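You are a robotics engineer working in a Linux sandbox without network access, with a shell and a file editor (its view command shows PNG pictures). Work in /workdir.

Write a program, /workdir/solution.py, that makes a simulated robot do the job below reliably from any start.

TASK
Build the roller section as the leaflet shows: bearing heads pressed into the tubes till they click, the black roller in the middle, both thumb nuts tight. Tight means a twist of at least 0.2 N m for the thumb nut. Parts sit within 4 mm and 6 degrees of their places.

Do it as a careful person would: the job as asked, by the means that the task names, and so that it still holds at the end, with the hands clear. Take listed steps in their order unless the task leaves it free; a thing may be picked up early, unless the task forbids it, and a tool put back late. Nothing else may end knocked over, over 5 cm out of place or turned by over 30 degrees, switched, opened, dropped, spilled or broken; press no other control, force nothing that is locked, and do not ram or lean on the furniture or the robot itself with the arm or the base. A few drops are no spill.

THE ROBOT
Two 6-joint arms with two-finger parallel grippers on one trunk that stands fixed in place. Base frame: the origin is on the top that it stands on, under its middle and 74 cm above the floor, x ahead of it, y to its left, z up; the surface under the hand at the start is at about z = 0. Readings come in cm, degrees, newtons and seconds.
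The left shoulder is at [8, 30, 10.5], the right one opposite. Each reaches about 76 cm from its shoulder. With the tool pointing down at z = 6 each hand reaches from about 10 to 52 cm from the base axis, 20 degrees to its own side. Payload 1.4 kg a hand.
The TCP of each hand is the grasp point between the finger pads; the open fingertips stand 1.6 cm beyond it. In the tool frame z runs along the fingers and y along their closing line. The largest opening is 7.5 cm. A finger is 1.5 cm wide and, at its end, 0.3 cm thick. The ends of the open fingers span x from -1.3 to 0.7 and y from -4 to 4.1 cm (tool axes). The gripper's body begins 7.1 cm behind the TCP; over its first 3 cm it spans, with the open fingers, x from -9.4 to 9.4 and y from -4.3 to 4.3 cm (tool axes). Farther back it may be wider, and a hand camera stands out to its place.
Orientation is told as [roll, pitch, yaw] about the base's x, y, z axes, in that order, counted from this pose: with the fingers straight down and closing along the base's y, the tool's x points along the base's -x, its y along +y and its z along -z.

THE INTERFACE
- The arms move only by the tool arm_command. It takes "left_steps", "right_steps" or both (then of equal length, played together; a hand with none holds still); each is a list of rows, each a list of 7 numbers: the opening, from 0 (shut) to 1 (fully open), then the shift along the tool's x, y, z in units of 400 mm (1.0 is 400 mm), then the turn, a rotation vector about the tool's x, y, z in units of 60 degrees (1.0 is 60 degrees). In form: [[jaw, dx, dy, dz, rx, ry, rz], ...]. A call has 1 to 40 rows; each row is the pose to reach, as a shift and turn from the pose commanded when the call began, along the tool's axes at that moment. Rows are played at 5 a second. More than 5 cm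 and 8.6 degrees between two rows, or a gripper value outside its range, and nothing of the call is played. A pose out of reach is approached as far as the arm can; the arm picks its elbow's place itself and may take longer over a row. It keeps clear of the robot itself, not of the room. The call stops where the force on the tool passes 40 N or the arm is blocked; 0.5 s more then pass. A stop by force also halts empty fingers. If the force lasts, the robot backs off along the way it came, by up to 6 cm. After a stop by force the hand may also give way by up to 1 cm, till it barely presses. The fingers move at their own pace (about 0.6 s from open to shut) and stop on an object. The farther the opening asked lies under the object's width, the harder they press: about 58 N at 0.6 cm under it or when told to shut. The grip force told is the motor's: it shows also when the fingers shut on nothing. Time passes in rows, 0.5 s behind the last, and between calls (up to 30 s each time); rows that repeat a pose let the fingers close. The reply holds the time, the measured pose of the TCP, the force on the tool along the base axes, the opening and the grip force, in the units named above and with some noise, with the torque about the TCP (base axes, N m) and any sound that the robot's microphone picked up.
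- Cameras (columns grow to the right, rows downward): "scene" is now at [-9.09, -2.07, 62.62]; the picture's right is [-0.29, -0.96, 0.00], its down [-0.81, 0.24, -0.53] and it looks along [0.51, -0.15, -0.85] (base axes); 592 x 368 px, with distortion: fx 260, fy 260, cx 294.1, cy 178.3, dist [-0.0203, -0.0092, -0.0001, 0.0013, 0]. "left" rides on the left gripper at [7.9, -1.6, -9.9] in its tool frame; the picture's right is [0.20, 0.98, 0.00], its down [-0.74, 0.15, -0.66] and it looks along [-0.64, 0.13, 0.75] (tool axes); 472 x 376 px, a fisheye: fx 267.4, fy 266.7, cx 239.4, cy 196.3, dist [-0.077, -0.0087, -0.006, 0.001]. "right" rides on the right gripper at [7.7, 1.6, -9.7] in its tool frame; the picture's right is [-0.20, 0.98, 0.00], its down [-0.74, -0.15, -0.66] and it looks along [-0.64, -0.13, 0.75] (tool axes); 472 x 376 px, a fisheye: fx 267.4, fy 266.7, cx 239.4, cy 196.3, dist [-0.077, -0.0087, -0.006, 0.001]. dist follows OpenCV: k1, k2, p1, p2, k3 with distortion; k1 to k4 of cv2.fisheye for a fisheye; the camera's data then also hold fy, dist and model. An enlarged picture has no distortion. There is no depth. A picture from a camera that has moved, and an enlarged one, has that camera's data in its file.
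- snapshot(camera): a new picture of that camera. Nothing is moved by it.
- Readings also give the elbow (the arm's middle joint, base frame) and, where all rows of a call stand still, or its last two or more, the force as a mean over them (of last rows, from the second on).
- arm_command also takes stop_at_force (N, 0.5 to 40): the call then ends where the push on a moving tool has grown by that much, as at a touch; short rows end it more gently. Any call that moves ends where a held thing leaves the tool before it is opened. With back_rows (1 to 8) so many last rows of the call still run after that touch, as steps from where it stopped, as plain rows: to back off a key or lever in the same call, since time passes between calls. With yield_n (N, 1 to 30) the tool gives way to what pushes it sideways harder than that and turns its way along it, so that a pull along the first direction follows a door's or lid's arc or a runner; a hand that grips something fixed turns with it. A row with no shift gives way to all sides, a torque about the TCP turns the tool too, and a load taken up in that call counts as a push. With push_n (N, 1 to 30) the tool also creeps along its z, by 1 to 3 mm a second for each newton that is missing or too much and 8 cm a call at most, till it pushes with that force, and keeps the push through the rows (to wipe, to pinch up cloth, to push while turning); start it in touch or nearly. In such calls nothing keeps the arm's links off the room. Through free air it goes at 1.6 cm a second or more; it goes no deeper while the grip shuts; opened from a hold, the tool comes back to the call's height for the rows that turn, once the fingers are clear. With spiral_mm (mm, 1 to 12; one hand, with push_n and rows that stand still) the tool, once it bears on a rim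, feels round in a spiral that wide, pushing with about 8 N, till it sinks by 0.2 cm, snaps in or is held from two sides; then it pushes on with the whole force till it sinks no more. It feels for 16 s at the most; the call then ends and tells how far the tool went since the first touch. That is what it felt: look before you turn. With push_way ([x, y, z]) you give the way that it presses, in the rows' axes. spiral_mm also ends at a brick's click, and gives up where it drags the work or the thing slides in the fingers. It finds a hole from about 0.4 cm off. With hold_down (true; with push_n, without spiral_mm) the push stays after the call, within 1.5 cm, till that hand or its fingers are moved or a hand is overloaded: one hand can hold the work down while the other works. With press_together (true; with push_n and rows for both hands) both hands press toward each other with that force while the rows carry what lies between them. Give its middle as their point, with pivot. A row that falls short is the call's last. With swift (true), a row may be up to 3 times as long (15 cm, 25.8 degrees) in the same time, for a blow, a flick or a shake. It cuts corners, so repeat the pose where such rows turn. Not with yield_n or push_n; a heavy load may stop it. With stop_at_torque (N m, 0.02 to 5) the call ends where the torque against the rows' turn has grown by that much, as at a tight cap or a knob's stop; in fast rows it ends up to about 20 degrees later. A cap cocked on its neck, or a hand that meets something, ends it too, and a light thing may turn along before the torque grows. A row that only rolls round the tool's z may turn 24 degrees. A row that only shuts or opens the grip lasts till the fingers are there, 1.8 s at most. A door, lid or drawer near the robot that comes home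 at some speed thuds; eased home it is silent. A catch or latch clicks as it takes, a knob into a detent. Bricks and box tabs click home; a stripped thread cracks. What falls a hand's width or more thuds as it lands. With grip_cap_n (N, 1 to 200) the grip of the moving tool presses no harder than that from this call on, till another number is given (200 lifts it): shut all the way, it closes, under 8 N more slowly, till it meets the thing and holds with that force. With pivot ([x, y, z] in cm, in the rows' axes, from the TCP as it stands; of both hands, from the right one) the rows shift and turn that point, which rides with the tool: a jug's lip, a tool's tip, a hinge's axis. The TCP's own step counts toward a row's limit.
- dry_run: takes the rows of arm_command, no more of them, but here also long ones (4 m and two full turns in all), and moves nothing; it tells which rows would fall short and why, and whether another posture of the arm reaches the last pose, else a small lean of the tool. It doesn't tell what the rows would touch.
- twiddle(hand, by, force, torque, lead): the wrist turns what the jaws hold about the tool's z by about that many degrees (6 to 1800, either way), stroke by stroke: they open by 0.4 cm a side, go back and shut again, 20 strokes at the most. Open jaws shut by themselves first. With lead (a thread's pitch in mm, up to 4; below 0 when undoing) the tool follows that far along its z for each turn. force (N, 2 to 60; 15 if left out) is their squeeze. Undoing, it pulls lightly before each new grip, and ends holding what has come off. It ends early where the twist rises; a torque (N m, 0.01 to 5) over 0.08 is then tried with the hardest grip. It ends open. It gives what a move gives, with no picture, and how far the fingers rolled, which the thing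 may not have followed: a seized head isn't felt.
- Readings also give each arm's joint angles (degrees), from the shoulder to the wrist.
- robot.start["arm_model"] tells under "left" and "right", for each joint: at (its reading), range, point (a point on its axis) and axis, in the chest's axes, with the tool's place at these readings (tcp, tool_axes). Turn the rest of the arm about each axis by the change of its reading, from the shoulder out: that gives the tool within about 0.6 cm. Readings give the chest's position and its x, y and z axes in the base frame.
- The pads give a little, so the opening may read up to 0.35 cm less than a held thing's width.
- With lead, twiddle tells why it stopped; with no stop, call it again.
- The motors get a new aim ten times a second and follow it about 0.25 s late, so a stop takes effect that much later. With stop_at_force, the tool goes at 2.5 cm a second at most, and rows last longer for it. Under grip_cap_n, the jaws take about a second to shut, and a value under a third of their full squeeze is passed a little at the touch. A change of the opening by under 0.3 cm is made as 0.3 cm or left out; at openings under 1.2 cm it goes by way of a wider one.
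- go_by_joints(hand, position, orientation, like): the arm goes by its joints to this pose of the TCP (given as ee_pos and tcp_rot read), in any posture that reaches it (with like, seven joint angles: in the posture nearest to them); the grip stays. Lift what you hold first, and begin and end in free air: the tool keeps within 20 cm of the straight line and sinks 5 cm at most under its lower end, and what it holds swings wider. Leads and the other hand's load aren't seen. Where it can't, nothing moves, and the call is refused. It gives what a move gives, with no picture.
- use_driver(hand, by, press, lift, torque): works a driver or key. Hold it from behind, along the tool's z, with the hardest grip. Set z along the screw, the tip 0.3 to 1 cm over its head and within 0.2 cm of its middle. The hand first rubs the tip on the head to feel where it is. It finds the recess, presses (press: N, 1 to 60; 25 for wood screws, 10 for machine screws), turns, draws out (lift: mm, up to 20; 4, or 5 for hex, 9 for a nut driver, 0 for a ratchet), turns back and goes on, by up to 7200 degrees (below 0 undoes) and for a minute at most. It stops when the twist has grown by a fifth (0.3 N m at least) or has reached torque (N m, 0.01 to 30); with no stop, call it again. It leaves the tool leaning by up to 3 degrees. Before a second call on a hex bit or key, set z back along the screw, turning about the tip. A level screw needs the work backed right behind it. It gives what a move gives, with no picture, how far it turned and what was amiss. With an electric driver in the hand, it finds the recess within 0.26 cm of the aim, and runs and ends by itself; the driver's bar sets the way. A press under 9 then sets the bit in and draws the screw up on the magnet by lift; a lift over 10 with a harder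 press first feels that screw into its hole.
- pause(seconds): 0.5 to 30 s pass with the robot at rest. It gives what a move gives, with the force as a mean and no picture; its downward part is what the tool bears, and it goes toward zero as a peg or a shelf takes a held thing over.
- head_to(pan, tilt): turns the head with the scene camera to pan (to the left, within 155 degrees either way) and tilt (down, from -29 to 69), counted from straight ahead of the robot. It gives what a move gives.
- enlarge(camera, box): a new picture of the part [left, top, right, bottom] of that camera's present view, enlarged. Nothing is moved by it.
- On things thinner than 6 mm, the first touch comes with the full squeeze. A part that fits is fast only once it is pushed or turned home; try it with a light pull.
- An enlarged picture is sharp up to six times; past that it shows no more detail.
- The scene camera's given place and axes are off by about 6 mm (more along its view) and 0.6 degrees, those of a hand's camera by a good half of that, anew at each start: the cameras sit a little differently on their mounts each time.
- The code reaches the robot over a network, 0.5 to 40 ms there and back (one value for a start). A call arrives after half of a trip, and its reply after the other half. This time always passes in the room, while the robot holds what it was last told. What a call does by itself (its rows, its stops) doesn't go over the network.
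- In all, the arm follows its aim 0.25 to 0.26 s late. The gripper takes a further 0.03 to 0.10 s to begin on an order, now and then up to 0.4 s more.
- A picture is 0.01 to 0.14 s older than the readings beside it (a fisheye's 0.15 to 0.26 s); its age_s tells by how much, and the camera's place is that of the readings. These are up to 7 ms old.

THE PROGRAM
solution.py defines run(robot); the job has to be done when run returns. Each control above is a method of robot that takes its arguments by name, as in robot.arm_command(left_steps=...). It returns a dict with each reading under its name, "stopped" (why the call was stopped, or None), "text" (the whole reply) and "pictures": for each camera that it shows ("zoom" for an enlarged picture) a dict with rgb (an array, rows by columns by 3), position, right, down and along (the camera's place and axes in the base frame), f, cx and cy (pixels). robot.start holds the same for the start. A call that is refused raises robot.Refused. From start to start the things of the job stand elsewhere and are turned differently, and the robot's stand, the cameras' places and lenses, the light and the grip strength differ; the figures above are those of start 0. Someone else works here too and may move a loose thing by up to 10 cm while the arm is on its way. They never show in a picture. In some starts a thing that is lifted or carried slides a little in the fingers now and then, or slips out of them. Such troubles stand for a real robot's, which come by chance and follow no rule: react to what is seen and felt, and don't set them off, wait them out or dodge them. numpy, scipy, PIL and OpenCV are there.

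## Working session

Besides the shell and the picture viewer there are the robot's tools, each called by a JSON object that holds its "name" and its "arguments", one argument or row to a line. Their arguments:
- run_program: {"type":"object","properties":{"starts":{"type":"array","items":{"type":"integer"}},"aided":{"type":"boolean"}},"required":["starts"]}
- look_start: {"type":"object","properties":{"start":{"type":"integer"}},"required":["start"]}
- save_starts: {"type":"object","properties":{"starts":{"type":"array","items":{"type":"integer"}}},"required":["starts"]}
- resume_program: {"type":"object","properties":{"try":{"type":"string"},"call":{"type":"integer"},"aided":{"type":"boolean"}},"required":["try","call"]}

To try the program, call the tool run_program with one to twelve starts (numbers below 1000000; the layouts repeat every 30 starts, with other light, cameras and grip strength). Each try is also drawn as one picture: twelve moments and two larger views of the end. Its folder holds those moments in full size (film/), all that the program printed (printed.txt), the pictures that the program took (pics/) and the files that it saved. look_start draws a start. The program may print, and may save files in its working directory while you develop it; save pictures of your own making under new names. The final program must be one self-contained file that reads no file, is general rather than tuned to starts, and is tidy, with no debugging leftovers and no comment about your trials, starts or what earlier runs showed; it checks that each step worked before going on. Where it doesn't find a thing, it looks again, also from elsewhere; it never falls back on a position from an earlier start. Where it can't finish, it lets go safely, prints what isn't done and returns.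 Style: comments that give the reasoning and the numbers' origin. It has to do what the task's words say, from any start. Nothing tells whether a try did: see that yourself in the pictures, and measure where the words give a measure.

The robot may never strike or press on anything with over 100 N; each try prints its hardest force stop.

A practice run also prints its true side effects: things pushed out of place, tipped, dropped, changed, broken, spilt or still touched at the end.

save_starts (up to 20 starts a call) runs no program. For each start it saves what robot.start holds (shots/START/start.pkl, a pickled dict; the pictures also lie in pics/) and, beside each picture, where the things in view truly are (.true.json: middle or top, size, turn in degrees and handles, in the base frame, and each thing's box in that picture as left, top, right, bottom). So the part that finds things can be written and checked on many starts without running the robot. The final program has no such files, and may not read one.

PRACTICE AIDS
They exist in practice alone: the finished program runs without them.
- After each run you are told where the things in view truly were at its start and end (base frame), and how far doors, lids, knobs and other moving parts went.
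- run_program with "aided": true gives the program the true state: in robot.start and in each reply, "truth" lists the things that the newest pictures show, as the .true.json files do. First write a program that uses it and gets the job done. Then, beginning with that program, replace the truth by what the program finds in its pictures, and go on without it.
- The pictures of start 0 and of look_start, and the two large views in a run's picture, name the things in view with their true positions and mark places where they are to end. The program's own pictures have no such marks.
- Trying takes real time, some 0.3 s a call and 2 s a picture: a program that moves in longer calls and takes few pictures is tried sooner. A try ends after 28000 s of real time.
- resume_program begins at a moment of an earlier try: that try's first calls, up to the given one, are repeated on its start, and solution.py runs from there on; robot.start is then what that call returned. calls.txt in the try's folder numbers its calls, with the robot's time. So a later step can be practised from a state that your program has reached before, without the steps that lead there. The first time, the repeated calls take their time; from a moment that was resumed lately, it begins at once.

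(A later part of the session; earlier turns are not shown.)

```bash
cd /workdir; cat src/p0*.py src/p1*.py src/p2*.py
```

```text
"""Build the roller section with two arms.

Things are found by matching the edges and colours of their shapes in pictures: all of them in a survey by the
scene camera, and each one again by a hand's camera before it is gripped, pressed or set down. The arms' readings
are some millimetres and degrees off, so each arm is first calibrated by looking at the frame.

Then the leaflet's steps follow. For a roller, the left hand stands the tube on end and the right one presses a
head in till it clicks, twice; the roller is laid into its notches. The guides go over their studs and pins, and
the thumb nuts are turned till the wrist feels them tight. A step that fails is tried anew after a fresh survey.

Lengths are in cm, angles in radians, forces in N. A pose is a 4 x 4 matrix in the base frame.
"""
import copy
from contextlib import suppress

import cv2
import numpy as np
from scipy.optimize import least_squares
from scipy.sparse.csgraph import dijkstra
from scipy.spatial.distance import cdist
from scipy.spatial.transform import Rotation

DEG = np.pi / 180
X, Y, Z = np.eye(3)
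RANDOM = np.random.default_rng(0)


class Setback(Exception):
    """A step did not go as planned; it is tried anew from what is seen then."""


# ---------------------------------------------------------------- poses

def pose(place=(0, 0, 0), turn=(0, 0, 0)):
    """Poses from places and rotation vectors; both may be arrays of them."""
    place, turn = np.broadcast_arrays(np.asarray(place, float), np.asarray(turn, float))
    out = np.zeros(place.shape[:-1] + (4, 4))
    out[..., :3, :3] = Rotation.from_rotvec(turn.reshape(-1, 3).copy()).as_matrix().reshape(turn.shape + (3,))
    out[..., :3, 3] = place
    out[..., 3, 3] = 1
    return out


def spin(axis, angles):
    return pose(turn=np.multiply.outer(angles, axis))


def inverse(T):
    return np.linalg.inv(T)


def carry(T, points):
    """Points (n x 3) given in the frame T, in the outer frame; T may be an array of poses."""
    return points @ np.swapaxes(T[..., :3, :3], -1, -2) + T[..., None, :3, 3]


def rotvec(R):
    return Rotation.from_matrix(R.reshape(-1, 3, 3)).as_rotvec().reshape(R.shape[:-2] + (3,))


def nudged(T, step):
    """T shifted by step[:3] and turned about its own origin by step[3:], in the outer axes."""
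    out = pose(turn=step[..., 3:]) @ T
    out[..., :3, 3] = T[..., :3, 3] + step[..., :3]
    return out


def gap(T, base):
    """The step that nudges base to T."""
    turn = rotvec(T[..., :3, :3] @ np.swapaxes(base[..., :3, :3], -1, -2))
    return np.concatenate([T[..., :3, 3] - base[..., :3, 3], turn], -1)


def shifted(T, by):
    return pose(by) @ T


def norm(v):
    return np.sqrt(np.einsum('...i,...i', v, v))


def unit(v):
    return v / (norm(v)[..., None] + 1e-12)


def angle(a, b):
    return np.arccos(np.clip(np.sum(unit(a) * unit(b), -1), -1, 1))


def pointed(T, direction):
    """T turned the shortest way so that its z axis lies along direction."""
    axis = np.cross(T[:3, 2], direction) + 1e-9 * T[:3, 0]
    return nudged(T, np.r_[0, 0, 0, unit(axis) * angle(T[:3, 2], direction)])


def nearest_turn(T, like):
    """T turned about its own z axis so that it is most like another pose."""
    return shifted(pointed(like, T[:3, 2]), T[:3, 3] - like[:3, 3])


def spread(shift, degrees, axes=None):
    """Covariance of a pose from its standard deviations, along the axes of the pose `axes` if given."""
    cov = np.diag(np.r_[np.broadcast_to(shift, 3), np.broadcast_to(degrees, 3) * DEG] ** 2)
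    both = np.kron(np.eye(2), np.eye(3) if axes is None else axes[:3, :3])
    return both @ cov @ both.T


def slopes(function, at, step=1e-4):
    """Jacobian by differences; the derivatives run along the last axis."""
    base = function(at)
    return np.stack([(function(at + step * e) - base) / step for e in np.eye(len(at))], -1)


# ---------------------------------------------------------------- shapes

def box(xs, ys, zs, tint=None):
    low, high = np.array([xs, ys, zs], float).T
    return (low + high) / 2, (high - low) / 2, False, tint


def rod(radius, zs, tint=None, at=(0, 0)):
    return np.r_[at, np.mean(zs)], np.array([radius, radius, (zs[1] - zs[0]) / 2]), True, tint


def circle(count):
    turns = (np.arange(count) + .5) * 2 * np.pi / count
    return np.c_[np.cos(turns), np.sin(turns), np.zeros(count)]


def between(a, b, pitch):
    """Points about `pitch` apart on a line, leaving out its ends."""
    a, b = np.asarray(a, float), np.asarray(b, float)
    count = max(1, int(round(norm(b - a) / pitch)))
    return a + np.outer((np.arange(count) + .5) / count, b - a)


def box_lines(centre, half):
    return [(centre + half * (a * p + b * q - r), centre + half * (a * p + b * q + r))
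            for p, q, r in ((X, Y, Z), (Y, Z, X), (Z, X, Y)) for a in (-1, 1) for b in (-1, 1)]


class Shape:
    """Boxes and upright rods, with the edges that show in a picture: lines, rings and the rods' outlines.

    A ring is (radius, z) about the shape's z axis. Edges are sampled `pitch` apart.
    """

    def __init__(self, solids, rings=(), lines=(), pitch=.5):
        self.solids, self.pitch = list(solids), pitch
        self.centres, self.halves, self.round = (np.array([s[i] for s in solids]) for i in range(3))
        points, ways = [np.zeros((0, 3))], [np.zeros((0, 3))]
        for radius, z in rings:
            out = circle(int(2 * np.pi * radius / pitch) + 4)
            points.append(radius * out + z * Z)
            ways.append(np.cross(Z, out))
        for a, b in lines:
            points.append(between(a, b, pitch))
            ways.append(np.tile(unit(np.subtract(b, a)), (len(points[-1]), 1)))
        self.points, self.ways = np.vstack(points), np.vstack(ways)
        patches = [self._surface(*solid[:3]) for solid in solids]
        self.skin = np.vstack(patches)
        self.tints = np.repeat([solid[3] for solid in solids], [len(p) for p in patches])
        self.low, self.high = (self.centres - self.halves).min(0), (self.centres + self.halves).max(0)
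        self.middle, self.size = (self.low + self.high) / 2, norm(self.high - self.low)
        self.ends = np.array([self.low, self.high]) * Z

    def _surface(self, centre, half, is_round):
        pitch = 2 * self.pitch
        if is_round:
            out = half[0] * circle(int(2 * np.pi * half[0] / pitch) + 3)
            rims = [out + z for z in between(-half * Z, half * Z, pitch)]
            return centre + np.vstack(rims + [.85 * out + side * half * Z for side in (-1, 1)])
        faces = [side * half * r + a + between(-half * q, half * q, pitch)
                 for p, q, r in ((X, Y, Z), (Y, Z, X), (Z, X, Y)) for side in (-1, 1)
                 for a in between(-half * p, half * p, pitch)]
        return centre + np.vstack(faces)

    def distance(self, points):
        """Signed distance of points, given in the shape's frame."""
        best = np.inf
        for centre, half, is_round, _ in self.solids:
            d = np.abs(points - centre)
            if is_round:
                d = np.stack([np.hypot(d[..., 0], d[..., 1]), d[..., 2]], -1) - half[1:]
            else:
                d = d - half
            best = np.minimum(best, norm(np.maximum(d, 0)) + np.minimum(d.max(-1), 0))
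        return best

    def hides(self, eye, points, shrink=.02):
        """Whether the shape stands between the eye and each point."""
        start, half = eye - self.centres, np.maximum(self.halves - shrink, .01)
        way = (points - eye)[:, None] + 1e-9
        ends = (np.stack([-half, half])[:, None] - start) / way
        enter, leave = ends.min(0).max(-1), ends.max(0).min(-1)
        a, b = (way[..., :2] ** 2).sum(-1), (way[..., :2] * start[:, :2]).sum(-1)
        root = np.sqrt(np.maximum(b * b - a * ((start[:, :2] ** 2).sum(-1) - half[:, 0] ** 2), 0))
        enter = np.where(self.round, np.maximum(enter, (-b - root) / a), enter)
        leave = np.where(self.round, np.minimum(leave, (-b + root) / a), leave)
        return (np.maximum(enter, 0) < np.minimum(leave, 1)).any(1)

    def outline(self, eye):
        """Points and directions of the edges that the shape itself does not hide from the eye."""
        points, ways = [self.points], [self.ways]
        for centre, half in zip(self.centres[self.round], self.halves[self.round]):
            toward = (eye - centre) * (X + Y)
            if norm(toward) > 1.5 * half[0]:
                near = half[0] / norm(toward)
                for side in (-1, 1):
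                    foot = centre + half[0] * (near * unit(toward)
                                               + side * np.sqrt(1 - near ** 2) * np.cross(Z, unit(toward)))
                    points.append(between(foot - half * Z, foot + half * Z, self.pitch))
                    ways.append(np.tile(Z, (len(points[-1]), 1)))
        points, ways = np.vstack(points), np.vstack(ways)
        keep = ~self.hides(eye, points) & (np.abs(np.sum(ways * unit(points - eye), 1)) < .95)
        return points[keep], ways[keep]


class Assembly:
    """Shapes at fixed poses, which serve together as one shape."""

    def __init__(self, parts):
        self.parts = [(shape, T, inverse(T)) for shape, T in parts]
        self.points = np.vstack([carry(T, shape.points) for shape, T, _ in self.parts])
        self.skin = np.vstack([carry(T, shape.skin) for shape, T, _ in self.parts])
        self.tints = np.concatenate([shape.tints for shape, *_ in self.parts])
        self.low, self.high = (f(np.vstack([self.points, self.skin]), 0) for f in (np.min, np.max))
        self.middle, self.size = (self.low + self.high) / 2, norm(self.high - self.low)

    def distance(self, points):
        return np.min([shape.distance(carry(back, points)) for shape, _, back in self.parts], 0)

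    def hides(self, eye, points, shrink=.02):
        return np.any([shape.hides(carry(back, eye[None])[0], carry(back, points), shrink)
                       for shape, _, back in self.parts], 0)

    def outline(self, eye):
        edges = [(T, *shape.outline(carry(back, eye[None])[0])) for shape, T, back in self.parts]
        points = np.vstack([carry(T, points) for T, points, _ in edges])
        keep = ~self.hides(eye, points)
        return points[keep], np.vstack([ways @ T[:3, :3].T for T, _, ways in edges])[keep]


# The kit's measures, taken from enlarged pictures of its parts.
# Frame: x runs along its walls; it is the same when turned by half a turn.
WALL_TOP, WALL_IN, WALL_OUT, FRAME_END, FEET, PLATE = 5., 7.4, 9., 11.25, .28, .8
NOTCH_PITCH, NOTCH_HALF, NOTCH_FLOOR, NOTCH_BEVEL = 7.5, .55, 3.6, .3
STUD, STUD_TOP, PIN_TOP = np.array([3.75, -8.2, 0]), 8.7, 6.45


def frame_shape():
    profile = [(-FRAME_END, FEET), (-FRAME_END, WALL_TOP)]
    for middle in NOTCH_PITCH * np.arange(-1, 2):
        flank = [(NOTCH_HALF + NOTCH_BEVEL, WALL_TOP), (NOTCH_HALF, WALL_TOP - NOTCH_BEVEL), (NOTCH_HALF, NOTCH_FLOOR)]
        profile += [(middle - x, z) for x, z in flank] + [(middle + x, z) for x, z in flank[::-1]]
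    profile += [(FRAME_END, WALL_TOP), (FRAME_END, FEET)]
    length = (-FRAME_END, FRAME_END)
    solids, lines = [box(length, (-WALL_OUT, WALL_OUT), (FEET, PLATE), 'plain')], []
    for side in (-1, 1):
        across = sorted((side * WALL_IN, side * WALL_OUT))
        solids.append(box(length, across, (FEET, NOTCH_FLOOR), 'plain'))
        for middle in NOTCH_PITCH * np.arange(-1.5, 2):
            ends = middle + np.array([-1, 1]) * (NOTCH_PITCH / 2 - NOTCH_HALF)
            solids.append(box(np.clip(ends, *length), across, (NOTCH_FLOOR, WALL_TOP - NOTCH_BEVEL)))
            ends -= np.array([-1, 1]) * NOTCH_BEVEL
            solids.append(box(np.clip(ends, *length), across, (WALL_TOP - NOTCH_BEVEL, WALL_TOP), 'plain'))
        solids.append(rod(.28, (WALL_TOP, STUD_TOP), at=side * STUD[:2]))
        solids.append(rod(.3, (WALL_TOP, PIN_TOP - .2), at=side * STUD[:2] * (-1, 1)))
        for y in across:
            lines += [((a[0], y, a[1]), (b[0], y, b[1])) for a, b in zip(profile, profile[1:])]
        lines += [((x, across[0], z), (x, across[1], z)) for x, z in profile[1:-1]]
        lines += [((-FRAME_END, side * y, z), (FRAME_END, side * y, z)) for y, z in ((WALL_OUT, FEET), (WALL_IN, PLATE))]
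        lines += [((side * FRAME_END, -y, z), (side * FRAME_END, y, z)) for y, z in ((WALL_OUT, FEET), (WALL_IN, PLATE))]
    return Shape(solids, lines=lines, pitch=.8)


FRAME = frame_shape()
# Head: z runs from the plug to the axle, from the face of the flange that meets the tube.
PLUG, FLANGE, HUB_TOP, AXLE_TOP, AXLE_RADIUS = 1.4, .35, .8, 2.45, .5
HEAD_RODS = [(2.5, (0, FLANGE), 'blue'), (1.2, (FLANGE, HUB_TOP - .1), None), (AXLE_RADIUS, (HUB_TOP - .1, AXLE_TOP - .1), None)]
HEAD_RINGS = [(2.5, 0), (2.5, FLANGE), (1.65, FLANGE + .06), (1.2, HUB_TOP - .1), (.4, AXLE_TOP)]
HEAD = Shape([rod(*part) for part in HEAD_RODS] + [rod(2.24, (.2 - PLUG, 0), 'blue'), rod(2., (-PLUG, .2 - PLUG))],
             rings=HEAD_RINGS + [(2.02, -PLUG)], pitch=.35)
TUBE_RADIUS, TUBE_END = 2.5, 6.5


def roller_shape(tint, heads):
    """A tube with no head, with one at its +z end, or with two."""
    solids, rings = [rod(TUBE_RADIUS, (-TUBE_END, TUBE_END), tint)], []
    for end in (1, -1)[:heads]:
        solids += [rod(radius, np.sort(end * (TUBE_END + np.array(zs))), tint) for radius, zs, tint in HEAD_RODS]
        rings += [(radius, end * (TUBE_END + z)) for radius, z in HEAD_RINGS]
    for end in (1, -1)[heads:]:
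        rings += [(TUBE_RADIUS, end * TUBE_END), (2.28, end * TUBE_END)]
    return Shape(solids, rings, pitch=.45)


STEEL, BLACK = ([roller_shape(tint, heads) for heads in range(3)] for tint in ('pale', 'dark'))
# Guide: z runs along it, x along its two holes.
GUIDE_HALF = np.array([1.2, .9, 11.25])
GUIDE = Shape([box(*np.outer(GUIDE_HALF, (-1, 1)), 'yellow')], lines=box_lines(np.zeros(3), GUIDE_HALF) + [
    (centre + .35 * a[[2, 0, 1]], centre + .35 * b[[2, 0, 1]])
    for centre in (x * X + z * Z for x in (-1.2, 1.2) for z in (-3.75, 3.75))
    for a, b in zip(circle(10), np.roll(circle(10), 1, 0))])
# Nut: z runs from its collar to its knurled head, from the collar's face.
NUT_RADIUS, NUT_COLLAR, NUT_TOP = 1.31, .7, 1.8
NUT = Shape([rod(NUT_RADIUS, (NUT_COLLAR, NUT_TOP), 'dim'), rod(.69, (0, NUT_COLLAR), 'dim')],
            rings=[(NUT_RADIUS, NUT_COLLAR), (NUT_RADIUS, NUT_TOP), (.69, 0), (.34, 0), (.34, NUT_TOP)], pitch=.25)
# The end of a stud that stands out of its guide, from its tip. Only its outline tells; the thread's ridges all look alike.
STUD_END = Shape([rod(.28, (-1.1, -.15))], pitch=.05)
# The two loose boards on which the parts lie ready.
BOARD_TOP = 1.2
BOARD = Shape([box((-13, 13), (-13.5, 13.5), (0, BOARD_TOP), 'plain')],
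              lines=box_lines(BOARD_TOP / 2 * Z, np.array([13, 13.5, BOARD_TOP / 2])), pitch=1.5)
# The leaflet, an A3 sheet on a board that leans back; the survey shows its lower half.
LEAFLET_LEAN = 28.5
LEAFLET_FOOT = Shape([box((0, .3), (-21.3, 21.3), (0, 14), 'pale')], pitch=1., lines=[
    (-21.3 * Y, 21.3 * Y), *((y * Y, y * Y + 14 * Z) for y in (-21.3, 21.3))])
LEAFLET = Shape([box((-.3, 15), (-21.6, 21.6), (-8, 30))], pitch=9)
# The press block is only kept clear of; the leaflet does not call for it.
BLOCK = Shape([rod(2.5, (0, 2.4), 'plain')], rings=[(2.5, 0), (2.5, 2.4), (1.3, 2.4)])
```

```bash
cd /workdir; cat src/p6*.py
```

```text
# ---------------------------------------------------------------- driving an arm

# Each joint acts as a spring toward its aim; the force readings give the stiffness (N m per radian).
STIFFNESS = np.array([80, 80, 80, 10, 10, 10])
# How far a joint comes to rest behind its aim, unloaded and per N m that it bears, and how much that scatters;
# measured as aims less readings.
FRICTION, LOAD_FRICTION = np.array([[.35, .1, .45, .45, .55, .6], [0, .27, .12, .5, .7, 0]]) * DEG
SCATTER = .13 * DEG
# How far a link trails its motor, and how far it sags per N m; measured as readings less what the hand's camera sees.
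PLAY, SAG = np.array([[.17, .03, .01, .04, .06, .06], [0, .08, 0, .45, .55, 0]]) * DEG
HAND_WEIGHT, HAND_MIDDLE = 10, (-4.4, 0, -10)       # about 1 kg, in the middle of the gripper's body
# What is unknown about an arm, as standard deviations: the joints' zeros, the foot's place and tilt, and the
# camera's place and turn on its mount.
ARM_DOUBT = np.r_[np.array([.7, .7, .6, 3.5, 2, 3.5]) * DEG, 1.4, .6, .5, np.array([.3, 1.1, .01]) * DEG,
                  .35, .35, .7, np.full(3, .3 * DEG)]
BERTH = 4.5     # the robot's own guard keeps about this much farther from its feet and long links than they reach
# Ways round an obstacle that are tried first: over it, and for a load also past the frame's corners.
DETOURS = np.array([(0, 0, z) for z in (3, 6, 9, 13, 20)] + [(x, 0, z) for x in (-6, 6) for z in (3, 8)])
ROUND_FRAME = np.array([(x * (FRAME_END + 3), y * (WALL_OUT + 1), 12) for x in (-1, 1) for y in (-1, 1)])
JOINT_SETS = (np.arange(64)[:, None] >> np.arange(6)) % 2       # every choice among the six joints


class Cloud:
    """Balls as an obstacle."""

    def __init__(self, balls):
        self.balls = balls

    def bounds(self):
        return (self.balls[:, :3] - self.balls[:, 3:]).min(0), (self.balls[:, :3] + self.balls[:, 3:]).max(0)

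    def distance(self, points):
        parts = np.array_split(points, 1 + len(points) // 5000)     # to spare memory
        return np.concatenate([(cdist(part, self.balls[:, :3]) - self.balls[:, 3]).min(1) for part in parts])

    def leeway(self, eyes, points):
        """For each eye, by how much its lines of sight to some points miss the balls."""
        centres, least = self.balls[:, :3] - eyes[:, None], np.inf
        for way in points[:, None, None] - eyes[:, None]:
            along = np.clip(np.sum(centres * way, -1) / norm(way) ** 2, 0, 1)
            least = np.minimum(least, (norm(along[..., None] * way - centres) - self.balls[:, 3]).min(1))
        return least


class Limb(Cloud):
    """A part of the other arm."""


class Arm:
    """One arm, driven by its true joint angles: its errors, friction and load are allowed for here."""

    def __init__(self, cell, hand):
        self.cell, self.hand = cell, hand
        self.side = 1 if hand == 'left' else -1
        self.read = Chain(cell.reply, hand)
        self.lens = Lens(cell.reply['pictures'][hand])
        self.set_errors(0 * ARM_DOUBT)
        self.motors = self.aim = self.read.backward(Chain.tool_reading(cell.reply, hand))
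        self.aim_sure = False
        self.way = np.zeros(6)          # the side of its play on which each motor stands, -1 to 1
        self.trim = np.zeros(6)         # the part of the load that is not accounted for, as an angle
        self.opening = OPEN
        self.calibrated = False
        self.shunned = []               # postures that it has failed to get to or to work in
        self.busy = False               # holding something for the other hand to work on
        self.held, self.held_width, self.grip = None, 0, np.eye(4)

    def set_errors(self, errors):
        self.errors, self.true = errors, copy.copy(self.read)
        self.true.foot = nudged(self.read.foot, errors[6:12])
        self.true.mount = self.read.mount @ pose(errors[12:15], errors[15:])
        self.true.limits = self.read.limits + errors[:6, None]

    def sense(self):
        motors = self.read.backward(Chain.tool_reading(self.cell.reply, self.hand))
        self.motors, self.way = motors, np.clip(self.way + (motors - self.motors) / PLAY, -1, 1)
        if self.held:
            self.held.T = self.tool() @ self.grip

    def load(self, q):
        """Joint torques that bear what the hand holds."""
        if self.held is None:
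            return 0 * q
        return self.true.torques(q, carry(self.grip, self.held.shape.middle[None])[0], self.held.kind.weight * Z)

    def burden(self, q):
        """Joint torques that bear the hand with its load; the robot itself allows for the hand alone."""
        return self.true.torques(q, HAND_MIDDLE, HAND_WEIGHT * Z) + self.load(q)

    def bend(self, q, way):
        """True joint angles less read ones."""
        return self.errors[:6] - way * PLAY - SAG * self.burden(q)

    def q(self):
        return self.motors + self.bend(self.motors + self.errors[:6], self.way)

    def tool(self):
        return self.true.forward(self.q())

    def camera(self):
        return self.tool() @ self.true.mount

    def width(self):
        return self.cell.reply[self.hand + '_grip_width']

    def has_lost(self):
        return self.width() < self.held_width - .5      # the pads give by 0.35 cm at the most

    def balls(self):
        return self.true.balls(self.q(), self.width())

    def limbs(self, q, width):
        """The arm as the other one has to see it: the fingers, the palm, the wrist, and the long links."""
        parts = np.split(self.true.balls(q, width), np.cumsum([2 * len(FINGER), len(PALM) + len(self.true.stalk), 4]))
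        return [Limb(part) for part in parts[:3]] + [Limb(parts[3] + (0, 0, 0, BERTH))]

    def dislike(self, q):
        """A cost of postures near the shunned ones, so that the next plan differs."""
        return sum((5 * np.exp(-(norm((q - bad) * (1, 1, 1, 1, 1, .5)) / .6) ** 2) for bad in self.shunned), 0 * q[..., 0])

    def failure(self, why):
        self.shunned.append(self.q())
        return Setback(why)

    def friction(self, q):
        return FRICTION + LOAD_FRICTION * np.abs(self.burden(q))

    def aims(self, path, force, point=0 * Z):
        """The aims under which the arm follows a finely sampled path, and the joints' ways along it.

        On the way, a point of the tool frame is to exert a force.
        """
        ways = [self.way]
        for step in np.diff(path, axis=0):
            ways.append(np.clip(ways[-1] + step / (.06 * DEG), -1, 1))
        ways = np.array(ways)
        pull = ways * self.friction(path) + self.trim + (self.load(path) + self.true.torques(path, point, force)) / STIFFNESS
        return path - self.bend(path, ways) + pull, ways

    def within_limits(self, aims):
        return np.clip(aims, *(self.read.limits + (.3 * DEG, -.3 * DEG)).T)

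    def command(self, aims, swift=False):
        """Play one row for each aim; returns why the arm stopped early, if it did."""
        aims = self.within_limits(aims)
        for part in np.split(aims, range(40, len(aims), 40)):
            steps = inverse(self.read.forward(self.aim)) @ self.read.forward(part)
            rows = np.c_[np.full(len(part), self.opening / OPEN), steps[:, :3, 3] / 40, rotvec(steps[:, :3, :3]) / (60 * DEG)]
            reply = self.cell.call('arm_command', swift=swift, **{self.hand + '_steps': rows.tolist()})
            self.aim = part[-1]
            stop = reply['stopped'] or ('fell short' if 'as far as the arm can' in reply['text'] else None)
            if stop:
                self.cell.recover_aims()
                self.shunned += [self.aim + self.errors[:6]] * (stop == 'fell short')
                return stop
        return None

    def recover_aim(self, reply):
        """Estimate the aim from readings at rest: the force read is the joints' pull toward their aims."""
        force = reply.get(self.hand + '_mean force', reply[self.hand + '_contact_force'])
        pull = self.read.torques(self.motors, 0 * Z, np.array(force), np.array(reply[self.hand + '_moment']))
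        self.aim, self.aim_sure = self.motors - pull / STIFFNESS, False

    def renew_aim(self):
        """Make the aim exactly known again, by the one call that takes an absolute pose. Only in free air."""
        aim = self.within_limits(self.aim)
        T = self.read.forward(aim)
        like = np.insert((aim * self.read.signs + STRETCHED) / DEG, 2, 0)
        turn = Rotation.from_matrix(T[:3, :3] * (-1, 1, -1)).as_euler('xyz', degrees=True)
        try:
            self.cell.call('go_by_joints', hand=self.hand, position=T[:3, 3].tolist(), orientation=turn.tolist(),
                           like=like.tolist())
            self.aim, self.aim_sure = aim, True
        except Setback:
            pass        # the estimate serves till the next chance

    def drive(self, aims, pace=1.):
        """Go through aims, easing in and out; pace 1 is 4.5 cm or 8 degrees a row, just under a row's limits."""
        aims = refined(np.vstack([self.aim, aims]))
        steps = gap(*(self.read.forward(part) for part in (aims[1:], aims[:-1])))
        effort = np.r_[0, np.cumsum(np.maximum(norm(steps[:, :3]) / 4.5, norm(steps[:, 3:]) / (8 * DEG)) + 1e-9)]
        count = int(np.ceil(effort[-1] / pace + 1.3))
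        speeds = np.minimum(np.minimum(np.arange(1, count + 1) * .5, np.arange(count, 0, -1) * .37), 1)
        marks = np.r_[np.cumsum(speeds) / speeds.sum(), 1] * effort[-1]
        stop = self.command(np.stack([np.interp(marks, effort, column) for column in aims.T], 1), swift=pace > 1)
        if stop:
            raise Setback(f'the {self.hand} arm stopped: {stop}')

    def follow(self, path, pace=1., force=0 * Z):
        """Go through true joint angles."""
        aims, ways = self.aims(refined(path), force)
        self.drive(aims, pace)
        self.way = np.where(np.abs(path - path[-1]).max(0) > 2 * DEG, ways[-1], self.way)
        self.sense()

    def line(self, goals):
        """True joint angles along straight lines through one or more tool poses."""
        stops, legs = [self.tool(), *goals.reshape(-1, 4, 4)], []
        for start, goal in zip(stops, stops[1:]):
            step = gap(goal, start)
            count = int(max(norm(step[:3]) / .5, norm(step[3:]) / (2 * DEG))) + 2
            legs.append(nudged(start, np.outer(np.linspace(0, 1, count), step)))
        return self.true.backward(np.vstack(legs))

    def reachable(self, q):
        if self.true.slack(q).min() < -DEG:
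            raise Setback(f'the {self.hand} arm does not reach')
        return q

    def slide(self, goals, pace=.3):
        self.follow(self.reachable(self.line(goals)), pace)

    def draw_off(self, by, pace=.2):
        """Shift the hand straight, as far of the way as the arm reaches."""
        path = self.line(shifted(self.tool(), by))
        path = path[np.logical_and.accumulate(self.true.slack(path) > -DEG)]
        if len(path) > 1:
            self.follow(path, pace)

    def settle(self, goal, points=np.zeros((1, 3)), within=.07, tries=6, upright=.4):
        """Bring some points of the tool frame to where the goal has them; returns the miss in cm.

        Each joint that moves adds its scatter, so as few as serve are moved. The others' aims are put in the
        middle of their friction, where they stay still. Height counts by the factor `upright`.
        """
        def miss(q):
            T = self.true.forward(q)
            apart = (carry(goal, points) - carry(T, points)) * (1, 1, upright) / np.sqrt(len(points))
            return np.r_[apart.ravel(), 3.5 * gap(goal, T)[3:]]

        urge = np.zeros(6)
        for attempt in range(tries + 1):
            q, before = self.q(), self.motors
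            error = miss(q)
            note('   settle', norm(error), gap(goal, self.tool())[:3])
            if norm(error) < within or attempt == tries or norm(error) > 4:
                return norm(error)
            effects = -slopes(miss, q) * JOINT_SETS[1:, None]
            steps = np.linalg.solve(np.swapaxes(effects, 1, 2) @ effects + np.eye(6), (error @ effects)[..., None])
            left = ((error - (effects @ steps)[..., 0]) ** 2).sum(1) + .6 * SCATTER ** 2 * (effects ** 2).sum((1, 2))
            step = steps[left.argmin(), :, 0]
            way = np.sign(step)
            urge = np.where(urge * way > 0, urge, 0)
            step += np.abs(way) * (way - self.way) * PLAY
            pull = way * self.friction(q) + self.load(q) / STIFFNESS
            aim = before + step + pull + self.trim + urge - way * SCATTER
            stop = self.command(np.array([aim, aim]))
            if stop:
                raise Setback(f'the {self.hand} arm stopped: {stop}')
            moved = way * (self.motors - before) > .08 * DEG
            self.trim += moved * .4 * (aim - self.motors - pull - self.trim)
            urge = np.where(moved, urge / 2, urge + way * .17 * DEG)

    def jaws(self, opening):
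        self.opening = float(np.clip(opening, 0, OPEN))
        self.command(np.array([self.aim] * 2))

    def relax(self):
        """Stop pushing, so that the hand stays where it is when its fingers open."""
        self.trim = 0 * self.trim
        with suppress(Setback):     # after a stop it no longer pushes either
            self.drive(self.motors[None], .5)

    def push(self, force, point=0 * Z):
        """Aim so that a point of the tool frame exerts a force where it is; returns why the arm stopped, if it did."""
        aim = self.aims(self.q()[None], force, point)[0][0]
        return self.command(self.aim + np.outer((.35, .7, 1, 1), aim - self.aim))

    def room(self, q, obstacles, width=None, held=None, grip=None, far=3., top=True):
        """For each posture, the least distance from the arm and what it carries to the obstacles and the top."""
        if not len(q):
            return np.zeros(0)
        balls = self.true.balls(q, self.width() if width is None else width)[:, :-3]    # the shoulder stays put
        fingers, hand = 2 * len(FINGER), len(self.true.hand_balls(0))
        balls[:, fingers:, 3] += .4         # all but the fingers is known less well
        links = slice(hand + 4, balls.shape[1])
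        if held is not None:
            skin = carry(self.true.forward(q) @ grip, held.skin[::1 + len(held.skin) // 150])
            balls = np.hstack([balls, np.dstack([skin, np.full(skin.shape[:2], .1)])])
        room = np.full(len(q), float(far))
        if top:
            some = balls[:, np.r_[:fingers:3, fingers:hand, links.stop:balls.shape[1]:3]]
            local = carry(inverse(self.true.frames(q)[1]), some[..., :3])
            to_upper_arm = norm(local - np.clip(local, -3, 22) * Z) - some[..., 3] - BERTH - 1
            room = np.min([room, (balls[..., 2] - balls[..., 3]).min(1), to_upper_arm.min(1)], 0)
        for obstacle in obstacles:
            low, high = obstacle.bounds()
            radii = balls[..., 3].copy()
            radii[:, links] += BERTH * isinstance(obstacle, Limb)
            reach = radii[..., None] + far
            rows, columns = np.nonzero(((balls[..., :3] > low - reach) & (balls[..., :3] < high + reach)).all(-1))
            if len(rows):
                np.minimum.at(room, rows, obstacle.distance(balls[rows, columns, :3]) - radii[rows, columns])
        return room

    def route(self, goal, margin=2.):
        """A path to a posture that keeps a margin, or near its ends as much as they leave.

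        Random postures are joined into a road map; only the legs of the shortest way are tested.
        """
        obstacles = self.cell.obstacles(self)
        load = (self.held.shape, self.grip) if self.held else (None, None)

        def room(q):
            return self.room(q, obstacles, None, *load, far=margin + .1)

        nodes = ends = np.array([self.q(), goal])
        tools, allowed, growth = self.true.forward(ends), room(ends) - .25, min(.09 * margin ** 2, .4)

        def clear(q):
            away = norm(self.true.forward(q)[:, None, :3, 3] - tools[:, :3, 3])
            return room(q) > np.minimum((allowed + growth * np.maximum(away - 1, 0)).min(1), margin)

        def passable(a, b):
            fine = refined(nodes[[a, b]], 1.5 * DEG)
            return all(clear(part).all() for part in (fine[3::6], fine) if len(part))

        # The plain detours rise from the direct way, or swing the waist before or after the other joints.
        direct = self.true.forward(np.linspace(*ends, 5))
        direct[:, 2, 3] = np.linspace(*tools[:, 2, 3], 5)
        detours = shifted(direct, DETOURS[:, None])
        if self.held:
            corners = carry(self.cell.frame.T, ROUND_FRAME)
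            detours = np.vstack([detours, shifted(direct, corners[:, None] - direct[:, :3, 3])])
        risen = self.true.backward(detours)
        swung = np.dstack([risen[:, ::-4, :1], risen[:, ::4, 1:]])
        tested = {}
        for scatter in (0, .1, .2, .3, .45, .6, .8, 1.1):
            # Random ones lift the hand more often than not: the shoulder and elbow turn back.
            noise = RANDOM.normal(size=(40, 6)) * (.4, .4, .4, .7, .6, .6) + (0, -.4, -.3, 0, 0, 0)
            vias = ends[0] + RANDOM.beta(.3, .3, (40, 1)) * (ends[1] - ends[0]) + scatter * noise
            vias = vias if scatter else np.vstack([*risen, *swung])
            vias = np.clip(vias, *(self.true.limits + (5 * DEG, -5 * DEG)).T)
            nodes = np.vstack([nodes, vias[clear(vias)]])
            costs = (cdist(nodes, nodes) + .4) ** 2     # long legs are seldom free, so short ones come first
            if self.held:
                costs *= 1 + np.mean([self.cell.hazard(self.held, self.true.forward(q)[..., :3, 3])
                                      for q in np.linspace(nodes, nodes[:, None], 7)], 0)
            for leg, free in tested.items():
                costs[leg] = costs[leg[::-1]] = costs[leg] if free else np.inf
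            for _ in range(80):
                before, stops = dijkstra(costs, indices=1, return_predecessors=True)[1], [0]
                while before[stops[-1]] >= 0:
                    stops.append(before[stops[-1]])
                if stops[-1] != 1:
                    break
                for leg in zip(stops, stops[1:]):
                    if leg not in tested:
                        tested[leg] = passable(*leg)
                    if not tested[leg]:
                        costs[leg] = costs[leg[::-1]] = np.inf
                        break
                else:
                    return nodes[stops]
        if margin < 1:
            self.shunned.append(goal)
            raise Setback(f'no free way for the {self.hand} arm')
        return self.route(goal, .6 * margin)

    def travel(self, goal, margin=2.):
        if not self.aim_sure:
            self.renew_aim()
        self.trim = 0 * self.trim
        self.follow(self.route(goal, margin), .7 if self.held else 1.)

    def park(self):
        """Swing out sideways, clear of the scene camera's view; a loaded hand stays over the top."""
        goal = np.array([(10 if self.held else 105) * self.side, 15, -5, 62, 0, 0]) * DEG
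        if norm(self.q() - goal) > 10 * DEG:
            self.travel(goal, 3.)


def refined(path, step=.5 * DEG):
    """A path through joint angles with further points, so that no joint moves more than a step between two."""
    legs = [np.linspace(a, b, int(np.abs(b - a).max() / step) + 2)[1:] for a, b in zip(path, path[1:])]
    return np.vstack([path[:1], *legs])
```

```bash
cd /workdir; cat src/p7*.py
```

```text
# ---------------------------------------------------------------- the work place

FLAT_DOUBT = spread(.8, (.7, .7, 2))
# What a survey looks for, large and telling things first: the ways each may lie, a match's doubt, and the floor.
SOUGHT = {BLOCK: ([pose()], spread((.7, .7, .1), .3), BOARD_TOP),
          **{shape: (KINDS[shape].ways, KINDS[shape].doubt, BOARD_TOP / 2)
             for shape in (*BLACK[::-1], *STEEL[::-1], GUIDE, HEAD, NUT)},
          BOARD: (attitudes((0,), 1, rolls=range(0, 180, 3)), FLAT_DOUBT, 0)}
# Places that a hand's camera searches for a lost part, spread over what the arms can reach.
LOOKOUTS = [(x, y, 0) for x in (38, 20) for y in (25, -35, -5, 45, -55)]


def blocks(*boxes):
    return Thing(Shape([box(*ranges) for ranges in boxes], pitch=9), pose())


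class Cell:
    """The robot, its calibration and what it knows of the things before it."""

    def __init__(self, robot):
        self.robot, self.reply = robot, robot.start
        self.left, self.right = self.arms = [Arm(self, hand) for hand in ('left', 'right')]
        self.frame, self.things, self.decoys = None, [], []
        self.missing = [BLOCK, BLACK[0]] + 2 * [STEEL[0], GUIDE, NUT, BOARD] + 6 * [HEAD]
        self.fixtures = [Thing(Shape([rod(4.5, (0, 60))], pitch=9), pose())]      # the camera's mast
        self.fixtures += [Thing(Shape([box((-4.5, 4.5), (-11, 11), (0, 1 + BERTH))], pitch=9), arm.read.foot)
                          for arm in self.arms]
        # Till the top has been seen, all of it counts as full, and its far side as walled off.
        self.leaflet = blocks(((52, 70), (-60, 60), (0, 30)))
        self.clutter, self.bare = [blocks(((15, 56), (-60, 60), (0, 7)))], np.zeros((0, 4))
        self.scene, self.scene_lens = None, None
        self.moved, self.heard, self.setbacks = False, '', 0

    def call(self, name, **arguments):
        try:
            reply = getattr(self.robot, name)(**arguments)
        except self.robot.Refused as refusal:
            raise Setback(f'{name} was refused: {refusal}') from refusal
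        self.heard += reply.get('heard') or ''
        if 'left_ee_pos' in reply:
            self.reply, self.moved = reply, name != 'pause'
            for arm in self.arms:
                arm.sense()
        return reply

    def recover_aims(self):
        """A stop of one arm sets the aims of both anew."""
        reply = self.call('pause', seconds=.6)
        for arm in self.arms:
            arm.recover_aim(reply)

    def other(self, arm):
        return self.right if arm is self.left else self.left

    def holder(self, thing):
        return next((arm for arm in self.arms if arm.held is thing), None)

    def all_of(self, *shapes):
        return [thing for thing in self.things if thing.shape in shapes]

    def surroundings(self, *but):
        return [thing for thing in self.things + self.fixtures + self.clutter + [self.leaflet] if thing not in but]

    def body(self, arm):
        return arm.limbs(arm.q(), arm.width())

    def obstacles(self, arm, *but):
        return self.surroundings(arm.held, *but) + self.body(self.other(arm))

    def balls(self):
        return np.vstack([arm.balls() for arm in self.arms])

    def hazard(self, thing, places):
        """How bad it would be to lose a thing at some places: high up, near the top's edges, or over the frame."""
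        aside = norm(places[..., :2] - np.clip(places[..., :2], *(TOP_AREA + [[12], [-12]])))
        over_frame = (np.abs(carry(inverse(self.frame.T), places)[..., :2]) < (FRAME_END, WALL_IN)).all(-1)
        return (np.maximum(places[..., 2] - 10, 0) + aside) / 3 + over_frame * (20 if thing.shape is NUT else 2)

    def travel(self, arm, q, margin=2.):
        """Go to a posture; the other arm, unless it is at work, first makes way if it is near."""
        other = self.other(arm)
        if not other.busy and arm.room(q[None], self.body(other), far=12, top=False)[0] < 10:
            other.park()
        arm.travel(q, margin)

    # Pictures.

    def look(self, arm, box=None):
        """A view by the hand's camera, enlarged if a box is given."""
        if self.moved:
            self.call('pause', seconds=.5)      # a picture is up to 0.26 s old, and the arm 0.25 s late
        if box is None:
            picture = self.call('snapshot', camera=arm.hand)['pictures'][arm.hand]
        else:
            picture = self.call('enlarge', camera=arm.hand, box=[int(c) for c in box])['pictures']['zoom']
        return View(picture, arm.camera(), self.balls())

    def close_up(self, arm, points, margin=1.3):
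        """A view of some points by the hand's camera, enlarged as far as they allow."""
        local = carry(inverse(arm.camera()), points)
        pixels = arm.lens.pixels(local)
        pixels = pixels[arm.lens.covers(pixels)]
        if not len(pixels):
            return self.look(arm)
        half = (pixels.max(0) - pixels.min(0)) / 2 + margin * arm.lens.focal / norm(local).mean()
        half = np.maximum(half, max(half.max() * .6, 35))
        corners = np.clip((pixels.max(0) + pixels.min(0)) / 2 + np.outer((-1, 1), half), 0, arm.lens.size)
        return self.look(arm, None if half.max() > 150 else corners.ravel())

    def survey(self):
        """The top from the arms' feet to the leaflet, four times enlarged, with both arms out of the way."""
        if self.frame is None:      # till the frame is found, each try looks another way
            self.call('head_to', pan=(0, 20, -20)[self.setbacks % 3], tilt=55)
            picture = self.call('snapshot', camera='scene')['pictures']['scene']
            self.scene, self.scene_lens = camera_pose(picture), Lens(picture)
        for arm in sorted(self.arms, key=lambda arm: -arm.tool()[2, 3]):
            arm.park()
        # Tiles of a quarter of the picture each way, overlapping by 4 px, are centred on the middle of the top.
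        corners = np.array([(x, y, z) for x in (14, 52) for y in (-60, 48) for z in (0, 6)])
        pixels = self.scene_lens.pixels(carry(inverse(self.scene), corners))
        left, top = (pixels.min(0) + pixels.max(0)) / 2 - (2 * 142, 1.5 * 88)
        tiles = [self.call('enlarge', camera='scene', box=[u, v, u + 146, v + 92])['pictures']['zoom']
                 for u in range(int(np.clip(left, 0, 20)), 450, 142)
                 for v in (int(np.clip(top, 0, 100)) + 88 * row for row in range(3))]
        return View(stitched(tiles), self.scene, self.balls())

    def vantages(self, arm, points, distances, slant, share=1.):
        """Postures in which the hand's camera shows a share of some points, at most `slant` off the vertical."""
        low, high = (arm.true.limits + (8 * DEG, -8 * DEG)).T
        q = RANDOM.uniform(np.maximum(low, np.array([-90, -20, -60, -70, -60, -110]) * DEG),
                           np.minimum(high, np.array([90, 70, 70, 110, 60, 110]) * DEG), (100000, 6))
        eyes = arm.true.forward(q) @ arm.true.mount
        toward = eyes[:, :3, 3] - points.mean(0)
        keep = (norm(toward) > distances[0]) & (norm(toward) < distances[1]) & (angle(toward, Z) < slant)
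        local = carry(inverse(eyes[keep]), points)
        pixels = arm.lens.pixels(local)
        # The hand fills the picture's lower part.
        q = q[keep][(arm.lens.covers(pixels) & (local[..., 2] > 5) & (pixels[..., 1] < 225)).mean(1) >= share][:400]
        return q[arm.room(q, self.surroundings(arm.held), far=5) > 4]

    # Keeping track of things.

    def sight(self, view, thing, cov, enough=.9):
        """A thing's pose in a view. Unless enough edges match near its known pose, a wider range is tried too."""
        def merit(match):       # the farther off, the likelier a chance match
            return match.score - .15 * min(norm(gap(match.T, thing.T)[:3]), 1.5)

        others = [other for other in self.things if other is not thing]
        sight = fit(view, thing.shape, thing.T, cov, others)
        for wider in (1, 9, 9):
            if sight.edges < enough:
                sight = max(sight, fit(view, thing.shape, thing.T, wider * cov, others), key=merit)
        note('  sight', thing.name, sight.edges, sight.score, sight.count,
             gap(sight.T, thing.T)[:3], angle(sight.T[:3, 2], thing.T[:3, 2]) / DEG, true_error(thing, sight.T))
        return sight

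    def drift(self, view, thing):
        """How far across the line of sight a survey has a thing from its known pose; infinite if it is not there.

        The frame and the boards stand on the top, which tells their distance; so their poses are corrected.
        """
        flat = thing is self.frame or thing.shape is BOARD
        sight = self.sight(view, thing, spread(.3, 1 if thing.shape.size > 10 else 4))
        if sight.edges < .55 if flat else sight.score < SURE - .1:      # the long edges alone make up half
            return np.inf
        ends = np.array([thing.shape.low, thing.shape.high]) if flat else thing.shape.ends
        drift = norm(view.project(sight.T, ends) - view.project(thing.T, ends)).max() / view.scale(thing.T)
        if flat and drift > .2:
            thing.T = laid_flat(sight.T, view.T[:3, 3])
        return drift

    def lose(self, thing):
        self.things.remove(thing)
        self.missing.append(thing.shape)

    def take_stock(self):
        """See in a survey whether all is where it is thought to be, and look for what is not."""
        view, first = self.survey(), self.frame is None
        if first or np.isinf(self.drift(view, self.frame)):
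            self.find_frame(view)
        if self.leaflet.shape is not LEAFLET:
            self.find_leaflet(view)
        for thing in list(self.things):
            in_view = not self.holder(thing) and view.shows(thing.T, thing.shape.skin, []).mean() > .7
            if thing is not self.frame and in_view and self.drift(view, thing) > (9 if thing.shape is BOARD else .8):
                self.lose(thing)
        found = self.find_missing(view, SOUGHT)
        if first:
            level(view, [self.frame] + self.all_of(BOARD), self.things + [self.leaflet])
            self.scene = view.T
        for thing in [self.frame] + self.all_of(BOARD):
            thing.T = laid_flat(thing.T, view.T[:3, 3])
        for thing in found:
            if thing.kind:
                set_down(thing, view.T[:3, 3], self.all_of(BOARD))
            if thing.shape in STEEL + BLACK:
                self.note_cradle(thing)
        if not any(arm.held for arm in self.arms):      # a loaded hand hides some of the top
            self.map_top(view)

    def note_cradle(self, tube):
        """A tube that lies level on a board has not rolled off, so it lies in a cradle."""
        for board in self.all_of(BOARD):
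            T = inverse(board.T) @ tube.T
            if (abs(T[2, 2]) < .1 and (np.abs(T[:3, 3] - (BOARD_TOP + TUBE_RADIUS) * Z) < (*BOARD.high[:2], .5)).all()
                    and all(norm(T[:3, 3] - cradle[:3, 3]) > 4 for cradle in board.cradles)):
                board.cradles.append(T)

    def find_frame(self, view):
        """Its x axis is to point away from the left arm; once it holds parts, they tell its ends apart."""
        shape = self.frame.shape if self.frame else FRAME
        found = find(view, shape, attitudes((0,), 1, rolls=range(0, 180 if shape is FRAME else 360, 3)), 1, [], FLAT_DOUBT, FEET)
        if not found or found[0].score < SURE - .2:
            raise Setback('the frame is not in sight')
        if shape is FRAME and found[0].T[:3, 0] @ (1, -.3, 0) < 0:
            found[0].T = found[0].T @ spin(Z, np.pi)
        self.things = found + [thing for thing in self.things if thing is not self.frame]
        self.frame = found[0]
        note('frame', self.frame.score, self.frame.T[:3, 3], self.frame.T[:3, 0])

    def find_leaflet(self, view):
        """It stands behind the frame. It is sought before the parts, which its drawings could be taken for."""
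        leaning = [spin(Z, yaw * DEG) @ spin(Y, LEAFLET_LEAN * DEG) for yaw in range(-15, 16, 2)]
        for foot in find(view, LEAFLET_FOOT, leaning, 3, self.things, spread((1, 1, .15), (.3, .5, 2)), 0)[::-1]:
            note('leaflet', foot.score, foot.T[:3, 3])
            if foot.score > SURE - .2 and foot.T[0, 3] > self.frame.T[0, 3] + WALL_OUT - 1:
                self.leaflet = Thing(LEAFLET, foot.T)

    def find_missing(self, view, shapes, least=SURE):
        """Search a view for the missing things of some shapes; returns those found."""
        found = []
        for shape in shapes:
            if shape in self.missing:
                ways, doubt, floor = SOUGHT[shape]
                decoys = [decoy for decoy in self.decoys if decoy.shape is shape]
                known = self.things + decoys + [self.leaflet] * (self.leaflet.shape is LEAFLET)
                for thing in find(view, shape, ways, self.missing.count(shape), known, doubt, floor):
                    note('found', thing.name, thing.score, thing.middle(), true_error(thing) if thing.kind else '')
                    if thing.score > least:
                        self.missing.remove(shape)
                        self.things.append(thing)
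                        found.append(thing)
        return found

    def look_around(self, shape, places):
        """Search for a missing part from above, with a hand's camera, at one place after the other."""
        for place in np.array(places, float):
            arm = min(self.arms, key=lambda arm: norm(place - arm.true.foot[:3, 3]) + 25 * bool(arm.held))
            patch = place + 9 * circle(8)
            postures = self.vantages(arm, patch, (24, 34), 40 * DEG)
            if len(postures):
                self.travel(arm, postures[norm(postures - arm.q()).argmin()])
                view, found = self.close_up(arm, patch, 4), None
                for thing in self.find_missing(view, [shape]):
                    set_down(thing, view.T[:3, 3], self.all_of(BOARD))
                    found = thing
                if found:
                    return found
        return None

    def map_top(self, view):
        """Note where the top is bare, and fill what is neither bare nor known with balls, as low heaps."""
        points = np.dstack([GRID, 0 * GRID[..., 0]])[::2, ::2]
        pixels = view.project(pose(), points)
        bare = view.sample(view.colours['top'], pixels) & view.lens.covers(pixels) & (points[..., 0] > 2)
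        heaped = ~bare & (points[..., 0] > 12)      # the arms' feet reach that far
        heaped[heaped] = view.shows(pose(), points[heaped], self.things + [self.leaflet], near=True)
        room, height = (2 * GRID_STEP * cv2.distanceTransform(np.uint8(mask), cv2.DIST_L2, 5)
                        for mask in (cv2.medianBlur(np.uint8(bare), 3), heaped))
        self.bare = np.dstack([points, room])[::4, ::4].reshape(-1, 4)
        heaps = np.dstack([points, np.minimum(height - .5, 6)])[::3, ::3].reshape(-1, 4)
        kept = np.zeros((1, 4))
        for ball in heaps[np.argsort(-heaps[:, 3])][:np.sum(heaps[:, 3] > 1)]:
            if (norm(kept[:, :3] - ball[:3]) - .7 * kept[:, 3]).min() > 0:
                kept = np.vstack([kept, ball])
        self.clutter = [Cloud(kept[side]) for side in (kept[:, 1] > 0, kept[:, 1] <= 0) if side.any()]

    # Calibration.

    def calibrate(self, arm, count=8):
        """Find an arm's errors from pictures that its camera takes of the frame, whose pose is known."""
        frame, records, doubt = self.frame, [], np.diag(ARM_DOUBT ** 2)

        def misplaced(errors, motors, way, seen):
            arm.set_errors(errors)
            q = motors + arm.bend(motors + errors[:6], way)
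            return gap(arm.true.forward(q) @ arm.true.mount @ seen, frame.T)

        def residuals(errors):
            weights, *rest = map(np.array, zip(*records))
            return np.r_[errors / ARM_DOUBT, np.einsum('nij,nj->ni', weights, misplaced(errors, *rest)).ravel()]

        arm.set_errors(0 * ARM_DOUBT)
        for q in self.viewpoints(arm, count):
            arm.travel(q, 3.5)
            view, errors, motors = self.look(arm), arm.errors, arm.motors
            effect = slopes(lambda e: misplaced(e, motors, arm.way, inverse(view.T) @ frame.T), errors)
            cov = 1.5 * effect @ doubt @ effect.T + spread(.15, .3)
            others = [thing for thing in self.things if thing is not frame]
            sight = max((fit(view, FRAME, frame.T, cov, others) for _ in range(3)), key=lambda sight: sight.score)
            sight = fit(view, FRAME, sight.T, spread(1, 3), others, search=False)
            note('cal', arm.hand, sight.edges, sight.count, gap(sight.T, frame.T))
            if sight.edges > .55:
                # Beyond the fit, the joints' play leaves about 0.04 cm and 0.1 degrees unexplained.
                weight = np.linalg.inv(np.linalg.cholesky(sight.cov + spread(.04, .1)))
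                records.append((weight, motors, arm.way, inverse(view.T) @ sight.T))
                solved = least_squares(residuals, errors, loss='soft_l1', x_scale=ARM_DOUBT, max_nfev=12)
                errors, doubt = solved.x, np.linalg.inv(solved.jac.T @ solved.jac)
            arm.set_errors(errors)
        note('errors', arm.hand, errors / np.r_[[DEG] * 6, [1] * 3, [DEG] * 3, [1] * 3, [DEG] * 3], solved.fun[len(errors):].std())
        if len(records) < count - 2 or solved.fun[len(errors):].std() > 2:
            raise Setback(f'the {arm.hand} camera\'s pictures of the frame do not agree')
        if self.drift(self.survey(), frame) > .25:
            raise Setback('the frame was moved while it was looked at')
        arm.calibrated = True

    def viewpoints(self, arm, count):
        """Postures with the frame in clear view that together tell most about the arm's errors."""
        corners = np.array([(x, y, WALL_TOP) for x in (-FRAME_END, -4, 4, FRAME_END) for y in (-WALL_OUT, WALL_OUT)])
        q = self.vantages(arm, carry(self.frame.T, corners), (18, 36), 58 * DEG, .75)
        if len(q) < count:
            raise Setback(f'the {arm.hand} camera cannot be brought to look at the frame')
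        seen = inverse(arm.true.forward(q) @ arm.true.mount) @ self.frame.T

        def misplaced(errors):
            arm.set_errors(errors)
            return gap(arm.true.forward(q + arm.bend(q, 0)) @ arm.true.mount @ seen, self.frame.T)

        errors = arm.errors
        effects = slopes(misplaced, errors) * ARM_DOUBT / np.r_[[.06] * 3, [.15 * DEG] * 3][:, None]
        arm.set_errors(errors)
        known, chosen = np.eye(len(errors)), []
        for _ in range(count):
            gains = np.linalg.slogdet(known + np.swapaxes(effects, 1, 2) @ effects)[1]
            gains[chosen] = 0
            chosen.append(gains.argmax())
            known += effects[chosen[-1]].T @ effects[chosen[-1]]
        tour = [arm.q()]
        while chosen:
            chosen.sort(key=lambda i: -np.abs(q[i] - tour[-1]).max())
            tour.append(q[chosen.pop()])
        return tour[1:]
```

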